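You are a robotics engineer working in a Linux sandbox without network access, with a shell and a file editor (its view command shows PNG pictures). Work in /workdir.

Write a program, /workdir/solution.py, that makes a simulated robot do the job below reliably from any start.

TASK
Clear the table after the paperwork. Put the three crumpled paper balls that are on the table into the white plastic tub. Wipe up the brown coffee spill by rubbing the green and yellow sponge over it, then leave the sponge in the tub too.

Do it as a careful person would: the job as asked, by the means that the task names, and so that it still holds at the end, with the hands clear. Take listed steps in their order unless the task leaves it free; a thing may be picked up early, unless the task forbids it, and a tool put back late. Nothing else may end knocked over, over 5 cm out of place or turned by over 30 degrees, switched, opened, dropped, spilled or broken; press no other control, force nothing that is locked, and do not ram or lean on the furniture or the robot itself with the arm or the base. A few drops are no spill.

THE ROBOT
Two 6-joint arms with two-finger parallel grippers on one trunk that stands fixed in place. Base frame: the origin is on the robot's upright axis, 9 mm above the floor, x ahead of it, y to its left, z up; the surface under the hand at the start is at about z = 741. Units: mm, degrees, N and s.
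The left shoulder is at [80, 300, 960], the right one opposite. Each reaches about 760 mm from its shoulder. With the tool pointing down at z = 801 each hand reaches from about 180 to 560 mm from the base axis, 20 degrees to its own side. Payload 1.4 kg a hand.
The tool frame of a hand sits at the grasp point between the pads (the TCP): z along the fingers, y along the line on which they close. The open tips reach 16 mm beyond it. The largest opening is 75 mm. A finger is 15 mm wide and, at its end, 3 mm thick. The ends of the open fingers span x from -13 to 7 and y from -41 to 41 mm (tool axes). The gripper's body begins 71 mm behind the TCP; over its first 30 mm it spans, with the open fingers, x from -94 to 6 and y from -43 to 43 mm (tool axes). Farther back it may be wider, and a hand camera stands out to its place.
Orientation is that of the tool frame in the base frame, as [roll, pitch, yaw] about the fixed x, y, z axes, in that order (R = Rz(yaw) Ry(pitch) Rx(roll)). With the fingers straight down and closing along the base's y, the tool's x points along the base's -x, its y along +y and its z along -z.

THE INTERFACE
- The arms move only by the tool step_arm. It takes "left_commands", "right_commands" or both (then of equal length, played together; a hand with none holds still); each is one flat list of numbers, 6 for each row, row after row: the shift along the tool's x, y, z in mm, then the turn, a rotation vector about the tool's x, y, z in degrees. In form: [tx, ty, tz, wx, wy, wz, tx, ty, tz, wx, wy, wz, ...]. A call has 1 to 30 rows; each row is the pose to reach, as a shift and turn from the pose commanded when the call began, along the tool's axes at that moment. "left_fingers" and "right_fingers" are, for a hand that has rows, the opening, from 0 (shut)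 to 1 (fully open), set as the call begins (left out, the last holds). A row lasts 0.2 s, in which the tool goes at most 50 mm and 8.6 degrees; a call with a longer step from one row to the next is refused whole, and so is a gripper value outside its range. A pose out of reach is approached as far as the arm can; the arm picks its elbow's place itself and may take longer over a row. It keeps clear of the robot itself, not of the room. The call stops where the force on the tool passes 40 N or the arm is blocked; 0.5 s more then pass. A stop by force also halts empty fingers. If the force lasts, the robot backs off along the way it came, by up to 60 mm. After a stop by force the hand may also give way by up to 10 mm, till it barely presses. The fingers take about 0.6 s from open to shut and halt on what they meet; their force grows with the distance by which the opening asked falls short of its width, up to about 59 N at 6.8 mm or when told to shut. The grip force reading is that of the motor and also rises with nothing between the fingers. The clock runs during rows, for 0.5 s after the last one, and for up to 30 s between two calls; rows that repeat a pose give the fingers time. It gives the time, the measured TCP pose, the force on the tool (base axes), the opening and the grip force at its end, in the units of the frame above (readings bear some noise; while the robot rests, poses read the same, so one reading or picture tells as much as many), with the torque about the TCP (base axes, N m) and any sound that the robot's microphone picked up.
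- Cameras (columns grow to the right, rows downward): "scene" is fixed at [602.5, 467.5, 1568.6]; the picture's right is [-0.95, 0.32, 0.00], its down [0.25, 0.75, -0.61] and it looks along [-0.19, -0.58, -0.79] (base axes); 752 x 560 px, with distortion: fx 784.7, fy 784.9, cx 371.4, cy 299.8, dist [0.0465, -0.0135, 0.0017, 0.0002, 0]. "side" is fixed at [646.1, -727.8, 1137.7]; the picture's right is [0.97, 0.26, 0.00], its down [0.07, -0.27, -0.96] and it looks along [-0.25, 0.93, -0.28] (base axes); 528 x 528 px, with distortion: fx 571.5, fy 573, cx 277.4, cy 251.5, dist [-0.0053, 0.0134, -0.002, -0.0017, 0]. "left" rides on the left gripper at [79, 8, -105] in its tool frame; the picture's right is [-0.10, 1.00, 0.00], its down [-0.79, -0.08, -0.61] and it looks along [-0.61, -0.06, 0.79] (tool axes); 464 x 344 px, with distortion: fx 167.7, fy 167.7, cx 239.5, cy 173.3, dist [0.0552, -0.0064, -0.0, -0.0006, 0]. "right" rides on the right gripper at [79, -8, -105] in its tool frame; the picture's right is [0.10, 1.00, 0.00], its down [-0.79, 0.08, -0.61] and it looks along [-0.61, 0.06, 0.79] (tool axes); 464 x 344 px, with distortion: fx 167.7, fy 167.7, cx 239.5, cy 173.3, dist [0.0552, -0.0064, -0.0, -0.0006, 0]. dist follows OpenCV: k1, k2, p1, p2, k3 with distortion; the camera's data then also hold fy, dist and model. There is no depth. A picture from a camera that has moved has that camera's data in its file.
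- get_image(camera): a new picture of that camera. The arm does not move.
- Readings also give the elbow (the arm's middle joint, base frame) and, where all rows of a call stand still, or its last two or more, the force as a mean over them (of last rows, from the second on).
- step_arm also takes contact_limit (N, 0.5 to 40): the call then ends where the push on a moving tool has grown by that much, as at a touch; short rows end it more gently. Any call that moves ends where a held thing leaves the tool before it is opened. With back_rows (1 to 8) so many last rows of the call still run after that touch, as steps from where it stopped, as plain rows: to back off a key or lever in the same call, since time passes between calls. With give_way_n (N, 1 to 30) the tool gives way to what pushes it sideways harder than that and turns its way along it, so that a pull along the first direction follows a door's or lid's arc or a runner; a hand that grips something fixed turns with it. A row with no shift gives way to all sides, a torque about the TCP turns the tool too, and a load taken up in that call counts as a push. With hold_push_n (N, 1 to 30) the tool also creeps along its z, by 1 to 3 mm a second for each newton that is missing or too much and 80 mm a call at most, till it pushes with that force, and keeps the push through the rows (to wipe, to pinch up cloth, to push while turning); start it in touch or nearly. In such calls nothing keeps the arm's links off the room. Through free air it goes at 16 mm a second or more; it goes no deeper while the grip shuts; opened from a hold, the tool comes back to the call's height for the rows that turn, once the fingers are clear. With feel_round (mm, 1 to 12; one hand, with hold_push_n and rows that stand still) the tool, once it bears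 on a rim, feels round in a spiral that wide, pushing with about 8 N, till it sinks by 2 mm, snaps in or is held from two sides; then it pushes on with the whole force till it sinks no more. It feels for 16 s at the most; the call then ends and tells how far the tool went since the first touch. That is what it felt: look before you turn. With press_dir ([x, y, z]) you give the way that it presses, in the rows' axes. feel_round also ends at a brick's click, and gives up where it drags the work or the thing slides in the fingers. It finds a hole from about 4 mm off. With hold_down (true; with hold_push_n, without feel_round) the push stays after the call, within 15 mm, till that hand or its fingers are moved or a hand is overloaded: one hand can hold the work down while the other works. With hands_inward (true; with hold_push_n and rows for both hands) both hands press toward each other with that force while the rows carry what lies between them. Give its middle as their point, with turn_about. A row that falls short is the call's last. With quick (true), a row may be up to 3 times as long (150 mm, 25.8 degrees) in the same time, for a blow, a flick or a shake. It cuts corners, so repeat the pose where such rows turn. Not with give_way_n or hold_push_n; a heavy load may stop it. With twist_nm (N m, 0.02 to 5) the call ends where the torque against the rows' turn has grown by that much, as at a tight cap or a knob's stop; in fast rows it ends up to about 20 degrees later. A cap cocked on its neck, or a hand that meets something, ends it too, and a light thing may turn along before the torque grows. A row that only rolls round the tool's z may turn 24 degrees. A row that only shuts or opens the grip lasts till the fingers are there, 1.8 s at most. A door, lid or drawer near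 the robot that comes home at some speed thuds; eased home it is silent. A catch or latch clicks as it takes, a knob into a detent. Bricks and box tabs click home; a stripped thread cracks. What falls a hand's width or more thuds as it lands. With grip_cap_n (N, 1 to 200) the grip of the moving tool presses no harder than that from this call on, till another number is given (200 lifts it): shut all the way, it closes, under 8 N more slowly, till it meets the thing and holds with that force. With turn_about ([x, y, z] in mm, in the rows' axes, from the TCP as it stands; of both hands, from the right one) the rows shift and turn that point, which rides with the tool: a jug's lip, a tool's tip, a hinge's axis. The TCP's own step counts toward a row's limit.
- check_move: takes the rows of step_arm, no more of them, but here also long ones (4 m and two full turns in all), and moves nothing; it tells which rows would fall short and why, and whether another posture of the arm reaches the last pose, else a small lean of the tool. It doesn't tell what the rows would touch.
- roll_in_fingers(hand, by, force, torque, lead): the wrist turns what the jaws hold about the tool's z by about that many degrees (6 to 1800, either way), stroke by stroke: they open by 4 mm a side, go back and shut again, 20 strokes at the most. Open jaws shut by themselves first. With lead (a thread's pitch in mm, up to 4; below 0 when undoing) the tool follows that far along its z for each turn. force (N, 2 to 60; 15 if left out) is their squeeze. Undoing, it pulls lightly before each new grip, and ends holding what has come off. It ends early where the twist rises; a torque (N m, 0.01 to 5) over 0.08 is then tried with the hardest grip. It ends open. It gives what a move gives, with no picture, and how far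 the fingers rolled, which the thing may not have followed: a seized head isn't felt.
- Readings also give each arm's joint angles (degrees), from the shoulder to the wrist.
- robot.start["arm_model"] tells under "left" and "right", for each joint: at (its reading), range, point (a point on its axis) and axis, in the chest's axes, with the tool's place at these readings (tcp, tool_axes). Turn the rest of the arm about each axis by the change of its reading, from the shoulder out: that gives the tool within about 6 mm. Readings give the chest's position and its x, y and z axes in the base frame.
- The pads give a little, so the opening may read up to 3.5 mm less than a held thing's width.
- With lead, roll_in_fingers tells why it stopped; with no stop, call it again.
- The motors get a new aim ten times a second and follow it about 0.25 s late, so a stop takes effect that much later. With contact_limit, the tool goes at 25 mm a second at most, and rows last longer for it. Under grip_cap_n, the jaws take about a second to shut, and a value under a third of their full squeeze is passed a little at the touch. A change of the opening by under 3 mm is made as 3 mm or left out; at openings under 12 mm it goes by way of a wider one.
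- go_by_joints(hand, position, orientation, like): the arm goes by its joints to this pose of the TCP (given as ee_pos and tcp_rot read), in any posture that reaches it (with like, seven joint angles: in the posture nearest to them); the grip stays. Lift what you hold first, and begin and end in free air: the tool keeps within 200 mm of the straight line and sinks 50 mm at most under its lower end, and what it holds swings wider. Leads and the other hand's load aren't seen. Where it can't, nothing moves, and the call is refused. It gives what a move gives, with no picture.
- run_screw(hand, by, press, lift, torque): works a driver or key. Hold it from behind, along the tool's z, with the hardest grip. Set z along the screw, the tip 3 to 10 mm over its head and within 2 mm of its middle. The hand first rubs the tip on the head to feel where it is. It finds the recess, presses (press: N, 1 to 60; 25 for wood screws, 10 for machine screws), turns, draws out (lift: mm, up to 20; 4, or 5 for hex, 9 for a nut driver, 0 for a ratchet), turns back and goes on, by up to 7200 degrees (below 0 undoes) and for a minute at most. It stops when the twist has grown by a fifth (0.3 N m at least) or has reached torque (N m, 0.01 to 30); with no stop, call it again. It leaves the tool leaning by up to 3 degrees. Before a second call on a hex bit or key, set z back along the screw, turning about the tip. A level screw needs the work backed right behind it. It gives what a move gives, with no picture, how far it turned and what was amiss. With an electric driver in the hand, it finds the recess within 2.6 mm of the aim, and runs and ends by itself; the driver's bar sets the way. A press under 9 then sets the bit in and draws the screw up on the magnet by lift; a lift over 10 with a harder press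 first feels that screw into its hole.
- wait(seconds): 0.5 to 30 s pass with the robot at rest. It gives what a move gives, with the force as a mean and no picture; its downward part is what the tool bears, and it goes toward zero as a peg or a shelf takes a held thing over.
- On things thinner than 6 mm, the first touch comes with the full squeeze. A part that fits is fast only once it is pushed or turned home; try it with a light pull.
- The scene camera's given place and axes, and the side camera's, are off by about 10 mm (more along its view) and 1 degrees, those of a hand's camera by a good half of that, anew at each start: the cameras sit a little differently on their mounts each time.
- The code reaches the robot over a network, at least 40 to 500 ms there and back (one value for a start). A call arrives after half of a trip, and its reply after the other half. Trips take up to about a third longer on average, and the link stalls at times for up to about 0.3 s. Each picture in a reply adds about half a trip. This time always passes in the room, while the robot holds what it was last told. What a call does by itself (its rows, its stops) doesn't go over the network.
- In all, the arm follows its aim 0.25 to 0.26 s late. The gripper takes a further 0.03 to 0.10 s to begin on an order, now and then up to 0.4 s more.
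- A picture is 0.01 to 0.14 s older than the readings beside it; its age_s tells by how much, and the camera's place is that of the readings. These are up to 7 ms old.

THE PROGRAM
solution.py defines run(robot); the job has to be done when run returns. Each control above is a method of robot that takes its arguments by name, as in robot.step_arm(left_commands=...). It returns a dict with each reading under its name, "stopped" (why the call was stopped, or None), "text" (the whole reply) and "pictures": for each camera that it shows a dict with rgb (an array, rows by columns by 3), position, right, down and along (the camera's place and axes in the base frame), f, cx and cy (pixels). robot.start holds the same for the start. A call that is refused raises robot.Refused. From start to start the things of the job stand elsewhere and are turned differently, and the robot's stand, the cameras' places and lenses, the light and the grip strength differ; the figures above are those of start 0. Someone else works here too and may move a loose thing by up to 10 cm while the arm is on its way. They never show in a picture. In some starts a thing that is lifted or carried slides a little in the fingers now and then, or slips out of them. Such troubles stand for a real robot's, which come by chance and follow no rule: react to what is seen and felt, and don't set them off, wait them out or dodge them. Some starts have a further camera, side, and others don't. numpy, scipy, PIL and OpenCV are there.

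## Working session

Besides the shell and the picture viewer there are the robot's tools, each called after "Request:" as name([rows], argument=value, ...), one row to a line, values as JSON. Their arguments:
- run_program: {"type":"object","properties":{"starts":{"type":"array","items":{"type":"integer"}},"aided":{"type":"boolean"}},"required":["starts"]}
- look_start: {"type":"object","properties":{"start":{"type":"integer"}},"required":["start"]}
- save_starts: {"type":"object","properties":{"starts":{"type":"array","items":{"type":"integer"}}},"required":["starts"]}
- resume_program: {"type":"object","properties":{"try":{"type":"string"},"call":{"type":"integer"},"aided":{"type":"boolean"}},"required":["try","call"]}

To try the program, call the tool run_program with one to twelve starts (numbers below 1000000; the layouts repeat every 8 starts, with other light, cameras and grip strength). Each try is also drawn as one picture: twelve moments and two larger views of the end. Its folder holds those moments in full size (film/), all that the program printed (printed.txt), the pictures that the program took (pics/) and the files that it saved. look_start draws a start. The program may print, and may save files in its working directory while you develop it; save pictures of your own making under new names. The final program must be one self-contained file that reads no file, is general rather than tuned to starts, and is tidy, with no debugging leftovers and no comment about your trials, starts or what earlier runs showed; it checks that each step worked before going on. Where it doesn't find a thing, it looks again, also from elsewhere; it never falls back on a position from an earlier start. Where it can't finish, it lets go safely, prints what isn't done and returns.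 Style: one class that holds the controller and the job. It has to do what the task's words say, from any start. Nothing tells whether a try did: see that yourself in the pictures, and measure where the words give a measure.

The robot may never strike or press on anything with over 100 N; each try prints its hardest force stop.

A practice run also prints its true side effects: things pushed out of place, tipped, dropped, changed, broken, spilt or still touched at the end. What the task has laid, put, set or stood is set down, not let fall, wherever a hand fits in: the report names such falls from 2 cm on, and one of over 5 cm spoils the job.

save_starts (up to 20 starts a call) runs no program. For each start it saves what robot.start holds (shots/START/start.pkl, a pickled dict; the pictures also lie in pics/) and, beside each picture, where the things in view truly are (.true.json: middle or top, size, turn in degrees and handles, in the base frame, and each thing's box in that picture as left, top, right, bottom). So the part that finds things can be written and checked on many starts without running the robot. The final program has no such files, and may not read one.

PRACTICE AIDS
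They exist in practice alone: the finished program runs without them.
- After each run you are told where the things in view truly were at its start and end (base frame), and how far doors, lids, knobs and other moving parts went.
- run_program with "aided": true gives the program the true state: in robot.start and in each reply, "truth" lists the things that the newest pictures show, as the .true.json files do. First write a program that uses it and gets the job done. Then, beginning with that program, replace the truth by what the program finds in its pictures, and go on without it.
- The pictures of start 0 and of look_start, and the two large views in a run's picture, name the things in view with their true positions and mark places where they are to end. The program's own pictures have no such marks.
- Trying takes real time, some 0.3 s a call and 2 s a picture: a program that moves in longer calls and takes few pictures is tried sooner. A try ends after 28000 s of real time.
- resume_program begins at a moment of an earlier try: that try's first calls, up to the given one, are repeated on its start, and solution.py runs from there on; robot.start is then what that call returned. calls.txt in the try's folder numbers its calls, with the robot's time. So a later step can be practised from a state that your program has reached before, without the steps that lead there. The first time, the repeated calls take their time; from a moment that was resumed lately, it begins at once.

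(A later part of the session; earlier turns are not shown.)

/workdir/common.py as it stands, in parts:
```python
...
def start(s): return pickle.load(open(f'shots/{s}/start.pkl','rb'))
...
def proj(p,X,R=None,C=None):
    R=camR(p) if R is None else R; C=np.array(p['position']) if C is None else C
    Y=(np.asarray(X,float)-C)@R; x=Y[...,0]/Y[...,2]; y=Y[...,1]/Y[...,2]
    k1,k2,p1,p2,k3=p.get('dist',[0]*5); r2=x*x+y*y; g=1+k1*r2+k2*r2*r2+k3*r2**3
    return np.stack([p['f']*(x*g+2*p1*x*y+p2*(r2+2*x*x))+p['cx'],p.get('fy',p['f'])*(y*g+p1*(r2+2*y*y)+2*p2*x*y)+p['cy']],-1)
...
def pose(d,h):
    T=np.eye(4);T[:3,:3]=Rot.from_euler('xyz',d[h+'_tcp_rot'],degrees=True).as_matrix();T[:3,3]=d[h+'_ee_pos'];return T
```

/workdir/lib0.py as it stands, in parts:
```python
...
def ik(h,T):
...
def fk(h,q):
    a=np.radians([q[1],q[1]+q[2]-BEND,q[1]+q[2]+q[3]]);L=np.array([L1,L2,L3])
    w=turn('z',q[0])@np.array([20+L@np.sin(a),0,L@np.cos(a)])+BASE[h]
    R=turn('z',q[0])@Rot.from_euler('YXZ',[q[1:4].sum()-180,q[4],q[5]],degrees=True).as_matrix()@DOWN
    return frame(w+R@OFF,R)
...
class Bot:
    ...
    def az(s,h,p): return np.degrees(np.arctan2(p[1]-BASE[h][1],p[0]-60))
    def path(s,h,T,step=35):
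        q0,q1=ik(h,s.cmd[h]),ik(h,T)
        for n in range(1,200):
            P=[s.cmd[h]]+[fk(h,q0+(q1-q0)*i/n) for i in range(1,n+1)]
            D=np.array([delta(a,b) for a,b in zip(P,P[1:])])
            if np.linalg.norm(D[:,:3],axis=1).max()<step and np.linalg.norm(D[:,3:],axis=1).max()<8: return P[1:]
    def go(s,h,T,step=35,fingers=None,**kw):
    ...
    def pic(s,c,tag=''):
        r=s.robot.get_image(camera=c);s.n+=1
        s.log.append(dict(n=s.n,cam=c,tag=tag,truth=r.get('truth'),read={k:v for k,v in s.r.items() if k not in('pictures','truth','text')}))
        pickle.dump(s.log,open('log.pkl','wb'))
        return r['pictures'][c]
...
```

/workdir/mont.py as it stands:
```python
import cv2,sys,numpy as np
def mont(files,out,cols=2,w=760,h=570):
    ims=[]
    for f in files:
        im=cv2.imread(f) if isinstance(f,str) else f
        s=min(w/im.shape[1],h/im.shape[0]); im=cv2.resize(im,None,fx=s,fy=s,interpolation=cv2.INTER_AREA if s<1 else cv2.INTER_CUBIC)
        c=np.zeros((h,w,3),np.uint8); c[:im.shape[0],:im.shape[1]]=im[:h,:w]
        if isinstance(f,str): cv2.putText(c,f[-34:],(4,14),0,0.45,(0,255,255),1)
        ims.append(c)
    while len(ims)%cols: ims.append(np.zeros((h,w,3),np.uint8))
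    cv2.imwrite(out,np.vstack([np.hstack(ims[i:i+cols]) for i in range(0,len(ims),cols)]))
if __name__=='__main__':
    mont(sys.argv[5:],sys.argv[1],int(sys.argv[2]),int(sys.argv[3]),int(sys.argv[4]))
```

```bash
cd /workdir; cat >> common.py <<'E'
import cv2
def loadpic(f):
    p=json.load(open(f[:-4]+'.json'))
    for k in('position','right','down','along','dist'): p[k]=np.array(p[k],float)
    p['rgb']=cv2.imread(f)[...,::-1].copy();return p
def gam(im,g=0.55): return (255*(im/255.)**g).astype(np.uint8)
E
ls runs/005_start0/pics/*.png | xargs -n1 basename | tr '\n' ' '; head -2 runs/005_start0/printed.txt; cat > t2.py <<'E'
from common import *
from mont import mont
L=pickle.load(open('runs/005_start0/log.pkl','rb'));ims=[]
for i,e in enumerate(L[:4]):
    p=loadpic('runs/005_start0/pics/%03d_side.png'%e['n']);T=pose(e['read'],'right')
    a=np.arange(-140,120,1/3);z=np.arange(-230,40,1/3);A,Z=np.meshgrid(a,z)
    X=np.stack([A,0*A-(40 if i==0 else 0),Z],-1) if i==0 else np.stack([0*A,A,Z],-1)
    u=proj(p,X@T[:3,:3].T+T[:3,3]).astype(np.float32)
    im=gam(cv2.remap(p['rgb'],u[...,0],u[...,1],cv2.INTER_CUBIC)[...,::-1],0.45).copy()
    ov=im.copy()
    for g in range(-140,120,20): cv2.line(ov,((g+140)*3,0),((g+140)*3,810),(0,255,255),1);cv2.putText(im,str(g),((g+140)*3,12),0,0.4,(0,0,255))
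    for g in range(-220,40,20): cv2.line(ov,(0,(g+230)*3),(780,(g+230)*3),(0,255,255),1);cv2.putText(im,str(g),(0,(g+230)*3),0,0.4,(0,0,255))
    ims.append(cv2.addWeighted(im,.75,ov,.25,0))
mont(ims,'v/a.png',2,780,810)
mont([gam(cv2.imread('runs/005_start0/pics/%03d_%s.png'%(e['n'],e['cam'])),.8) for e in L[4:]],'v/b.png',4,464,344)
E
python3 t2.py
```

```text
000_left.png 000_right.png 000_scene.png 000_side.png 005_side.png 008_side.png 012_side.png 016_side.png 019_scene.png 020_side.png 022_right.png 025_right.png 027_right.png 029_right.png 032_right.png 035_right.png 037_right.png 041_left.png 043_left.png 046_left.png 048_left.png 051_left.png 054_left.png 056_left.png [-0.3 26.6 93.3 59.9  0.3 -0.3] [0.3, 26.7, 0.0, 93.2, 60.0, 90.3, -0.3] [ 0.  0.  0. -0.  0.  0.]
[-0.3 26.7 93.4 59.7 -0.3  0.2] [-0.3, 26.7, 0.0, 93.4, 59.7, 90.3, -0.3] [-0. -0.  0. -0. -0.  0.]Traceback (most recent call last):
  File "/workdir/t2.py", line 5, in <module>
    p=loadpic('runs/005_start0/pics/%03d_side.png'%e['n']);T=pose(e['read'],'right')
  File "/workdir/common.py", line 44, in loadpic
    p=json.load(open(f[:-4]+'.json'))
                ~~~~^^^^^^^^^^^^^^^^
FileNotFoundError: [Errno 2] No such file or directory: 'runs/005_start0/pics/004_side.json'
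```

View /workdir/v/a.png

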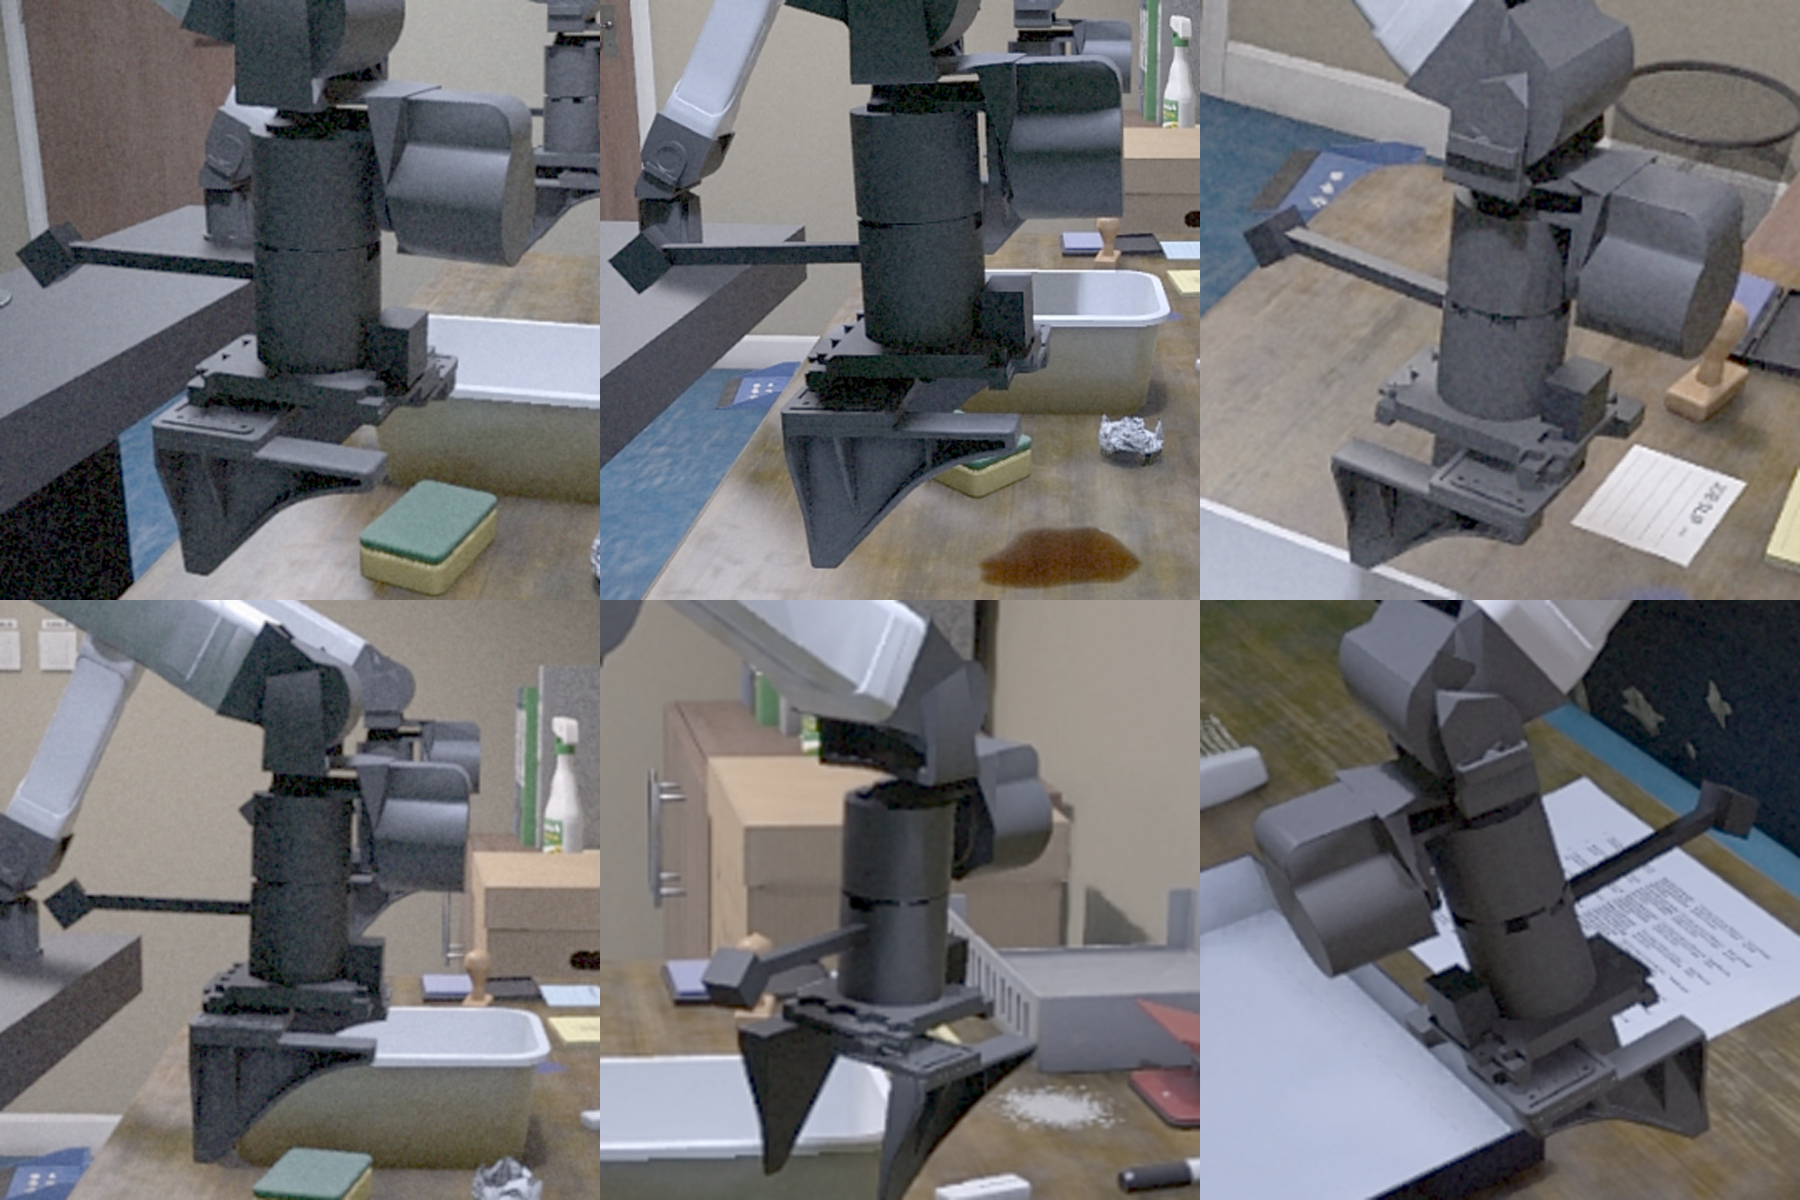

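View /workdir/v/b.png

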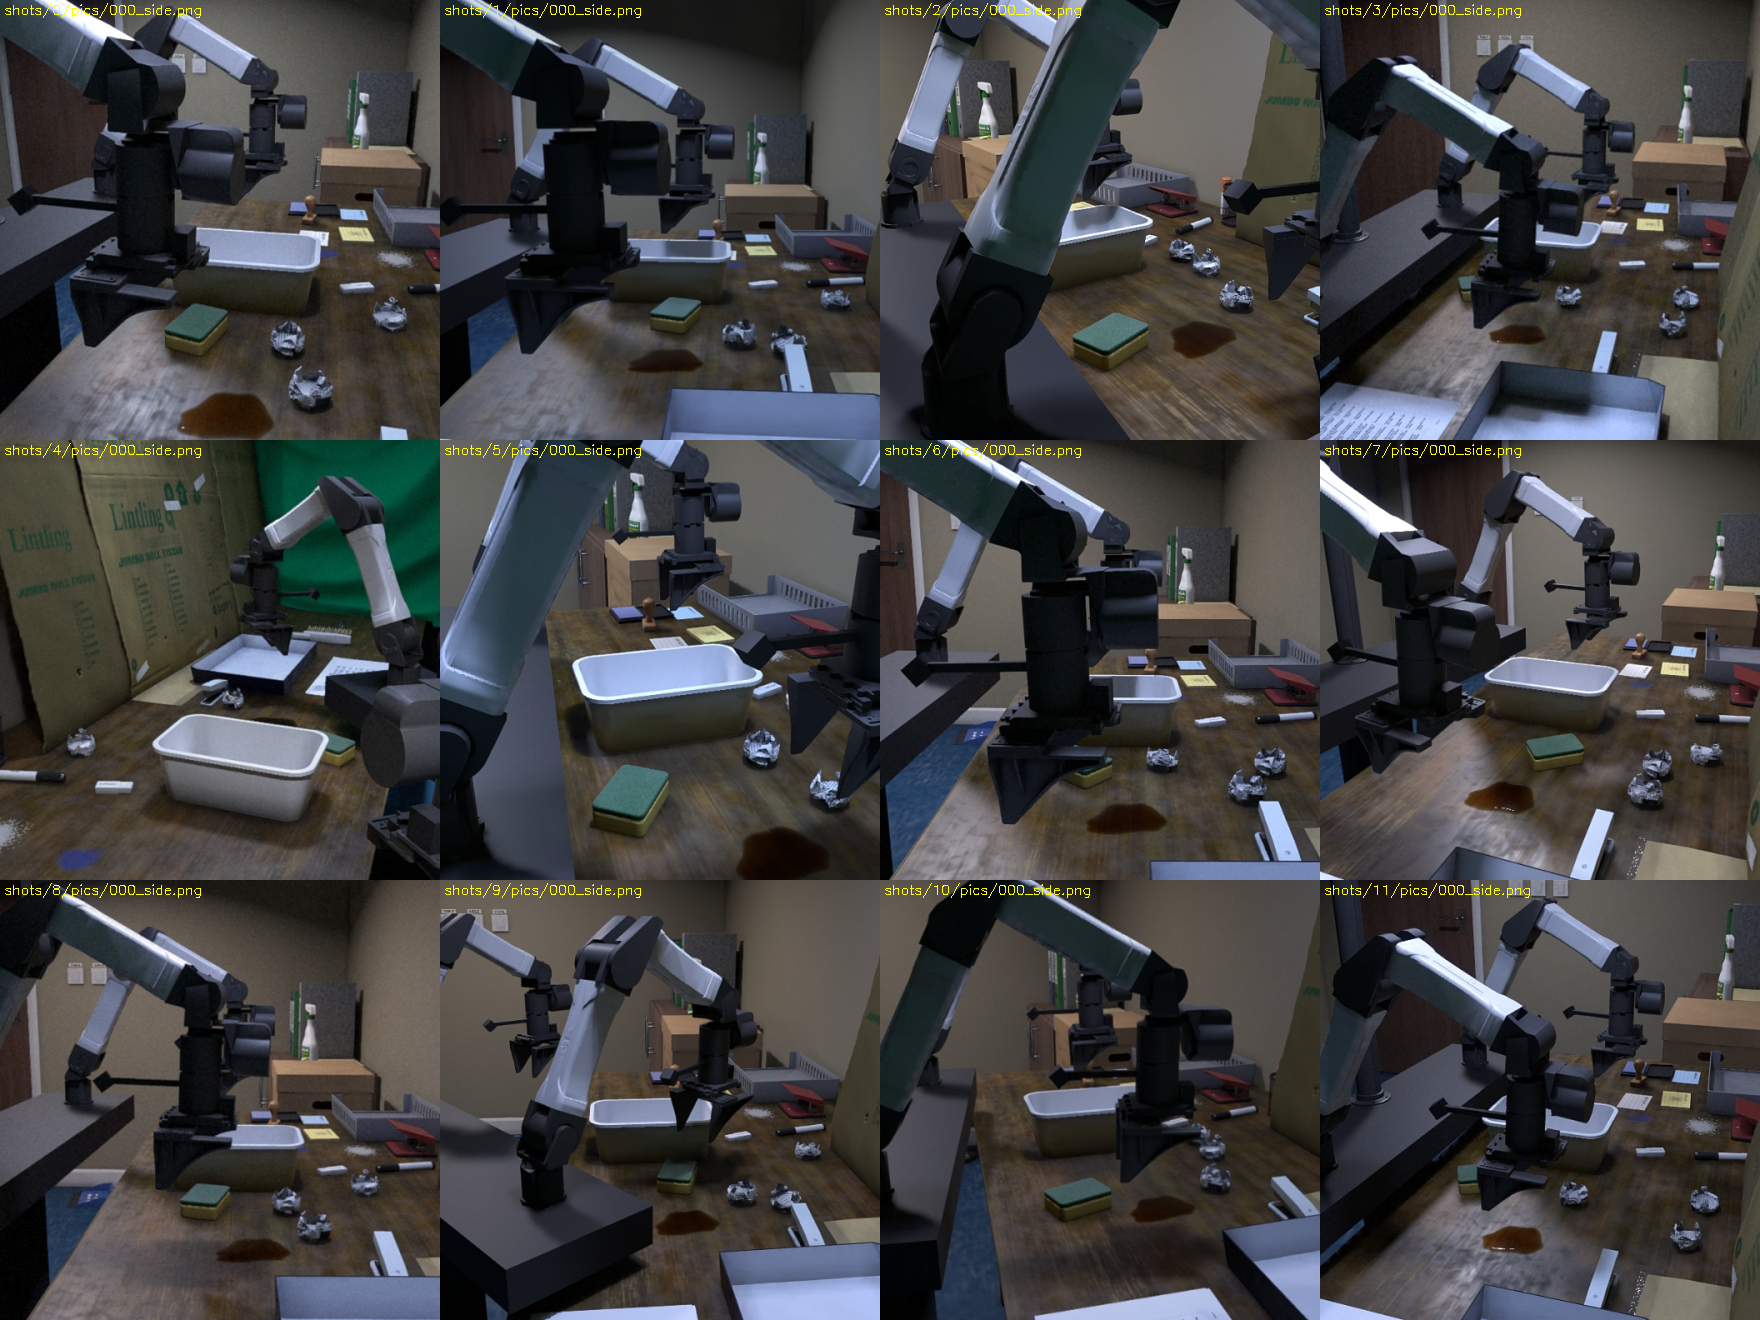

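```bash
cd /workdir; rm v/*; cat >> common.py <<'E'
def loadrun(d):
    L=pickle.load(open(d+'/log.pkl','rb'))
    F=sorted((f for f in glob.glob(d+'/pics/*.png') if not os.path.basename(f).startswith('000')),key=lambda f:int(os.path.basename(f).split('_')[0]))
    for e,f in zip(L,F): e['file']=f;e['pic']=loadpic(f)
    return L
E
sed -i "s#L=pickle.load(open('runs/005_start0/log.pkl','rb'))#L=loadrun('runs/005_start0')#; s#p=loadpic('runs/005_start0/pics/%03d_side.png'%e\['n'\])#p=e['pic']#; s#'runs/005_start0/pics/%03d_%s.png'%(e\['n'\],e\['cam'\])#e['file']#" t2.py; python3 t2.py; ls v
```

```text
a.png
b.png
```

View /workdir/v/a.png

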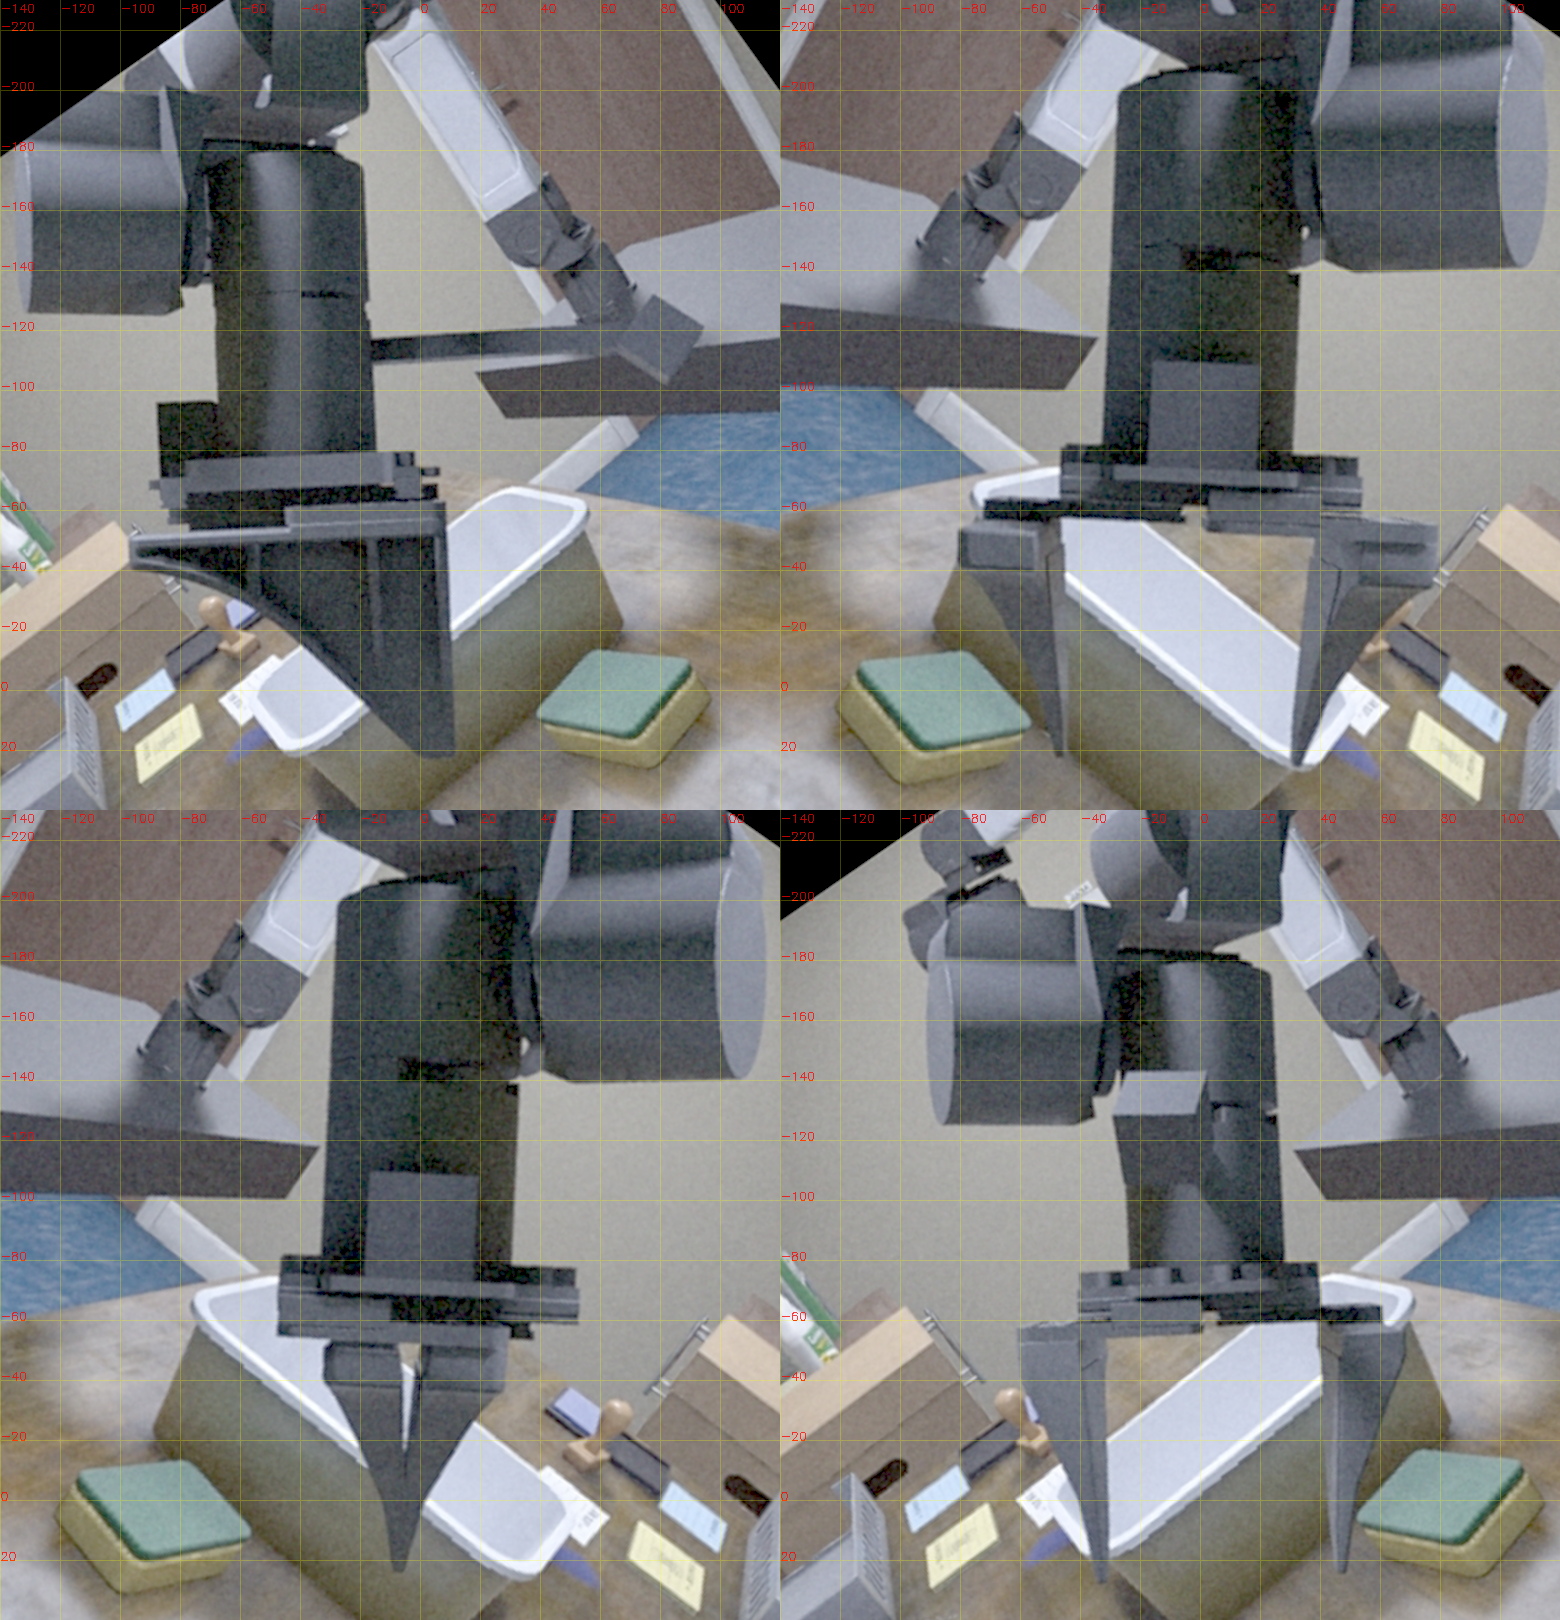

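View /workdir/v/b.png

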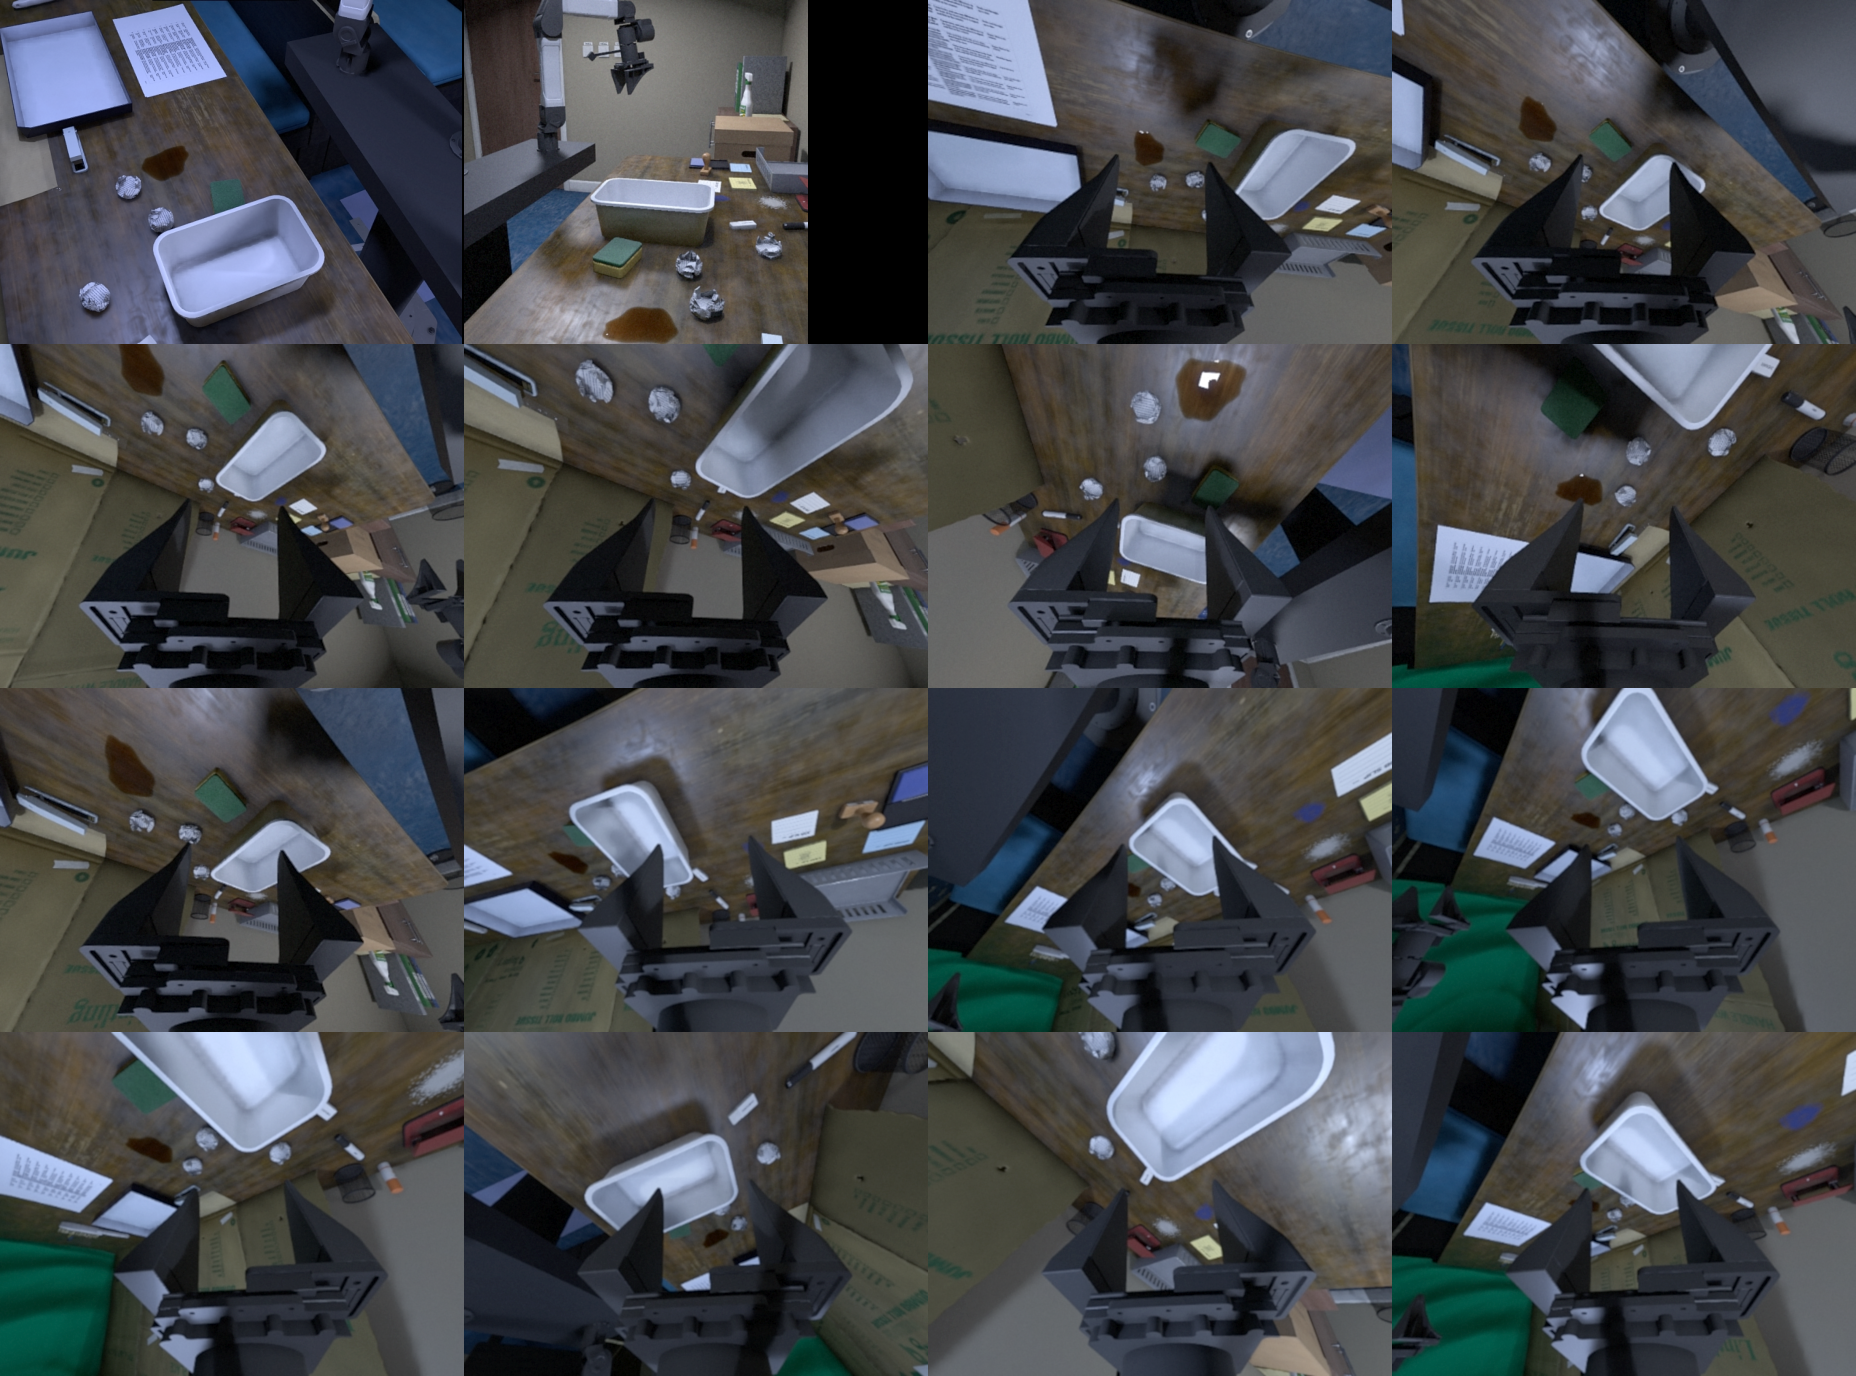

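```bash
cd /workdir; cat > t3.py <<'E'
from common import *
from mont import mont
L=loadrun('runs/005_start0');ims=[]
def rect(p,c,yaw,z,ext,step,n=600,g=.8):
    a=np.linspace(-ext,ext,n);A,B=np.meshgrid(a,a)
    X=Rot.from_euler('z',yaw,degrees=True).apply(np.stack([A,B,0*A],-1).reshape(-1,3)).reshape(n,n,3)+[c[0],c[1],z]
    u=proj(p,X).astype(np.float32);im=gam(cv2.remap(p['rgb'],u[...,0],u[...,1],cv2.INTER_CUBIC)[...,::-1],g).copy();ov=im.copy()
    for g in range(-ext,ext,step):
        k=int((g+ext)/2/ext*n);cv2.line(ov,(k,0),(k,n),(0,255,255));cv2.line(ov,(0,k),(n,k),(0,255,255));cv2.putText(im,str(g),(k,10),0,.35,(0,0,255));cv2.putText(im,str(g),(0,k),0,.35,(0,0,255))
    return cv2.addWeighted(im,.8,ov,.2,0)
ims=[rect(start(10)['pictures']['scene'],(413,119),6,854,160,20),rect(L[4]['pic'],(460,64),4,744,160,20),rect(start(1)['pictures']['scene'],(0,0),0,893,500,100,g=.5)]
mont(ims,'v/a.png',3,600,600)
E
python3 t3.py
```

```text
(no output)
```

View /workdir/v/a.png

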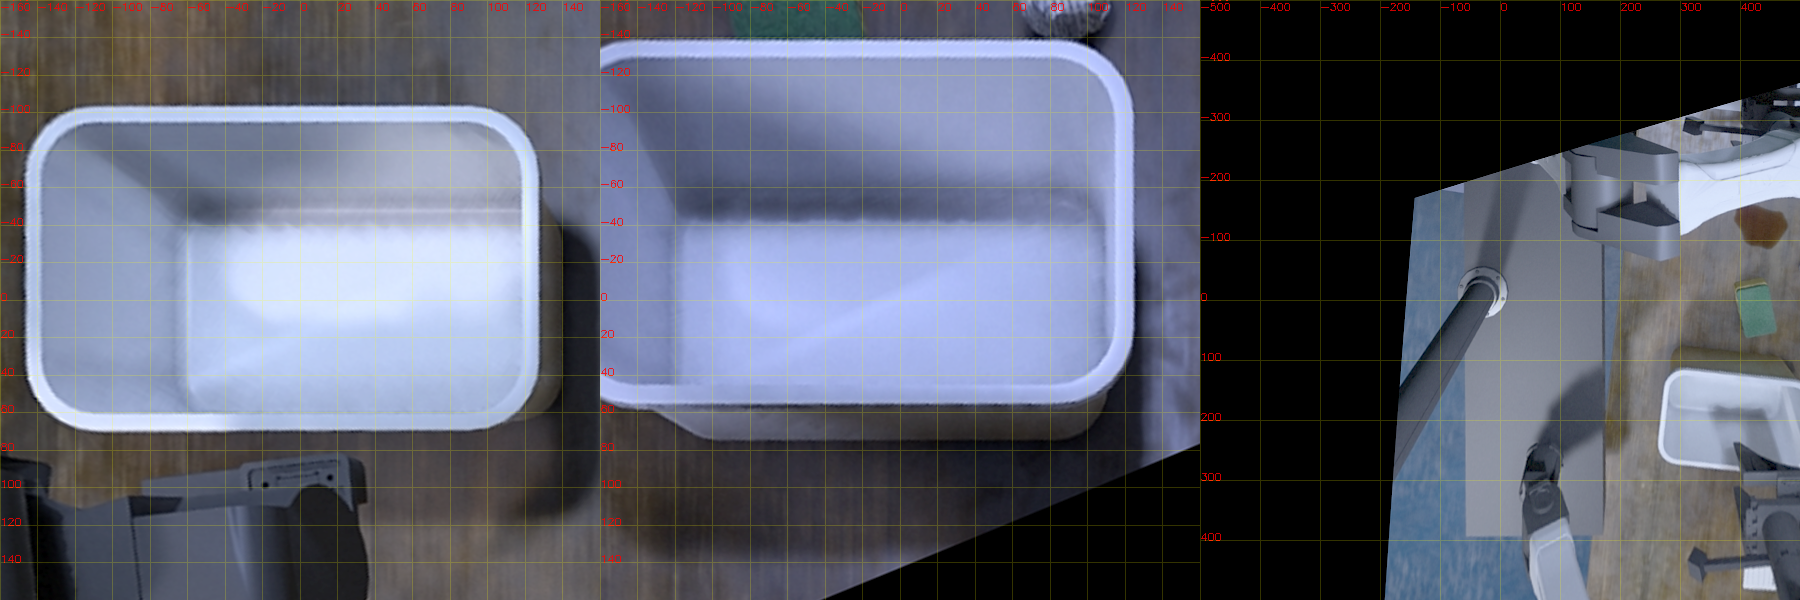

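```bash
cd /workdir; cat lib0.py > solution.py; cat >> solution.py <<'E'
import io,contextlib
def run(robot):
  with contextlib.redirect_stdout(io.StringIO()) as f:
    b=Bot(robot)
    T=robot.start['truth'];tub=[t for t in T if t['name']=='white tub'][0]['centre']
    park=lambda sg:np.array([-75*sg,-20,115,84,0,0.])
    for h,sg in(('right',1),('left',-1)):
        b.go(h,fk(h,np.array([ik(h,b.cmd[h])[0],5,85,84,0,0.])));b.go(h,fk(h,park(sg)))
    b.pic('scene')
    if 'side' in robot.start['pictures']: b.pic('side')
    for h,sg in(('right',1),('left',-1)):
        a=b.az(h,tub)
        for q in ([a-25,5,75,84,0,0],[a+15,5,75,84,0,0],[a,10,60,84,0,0],[a,30,55,80,0,0],[a,25,65,84,0,70],[a,25,65,84,0,-70],[a,0,105,45,0,0]):
            b.go(h,fk(h,np.array(q,float)));b.pic(h)
        b.go(h,fk(h,np.array([a,5,75,84,0,0.])));b.go(h,fk(h,park(sg)))
  print([l for l in f.getvalue().split('\n') if 'STOP' in l])
E
```

```text
(no output)
```

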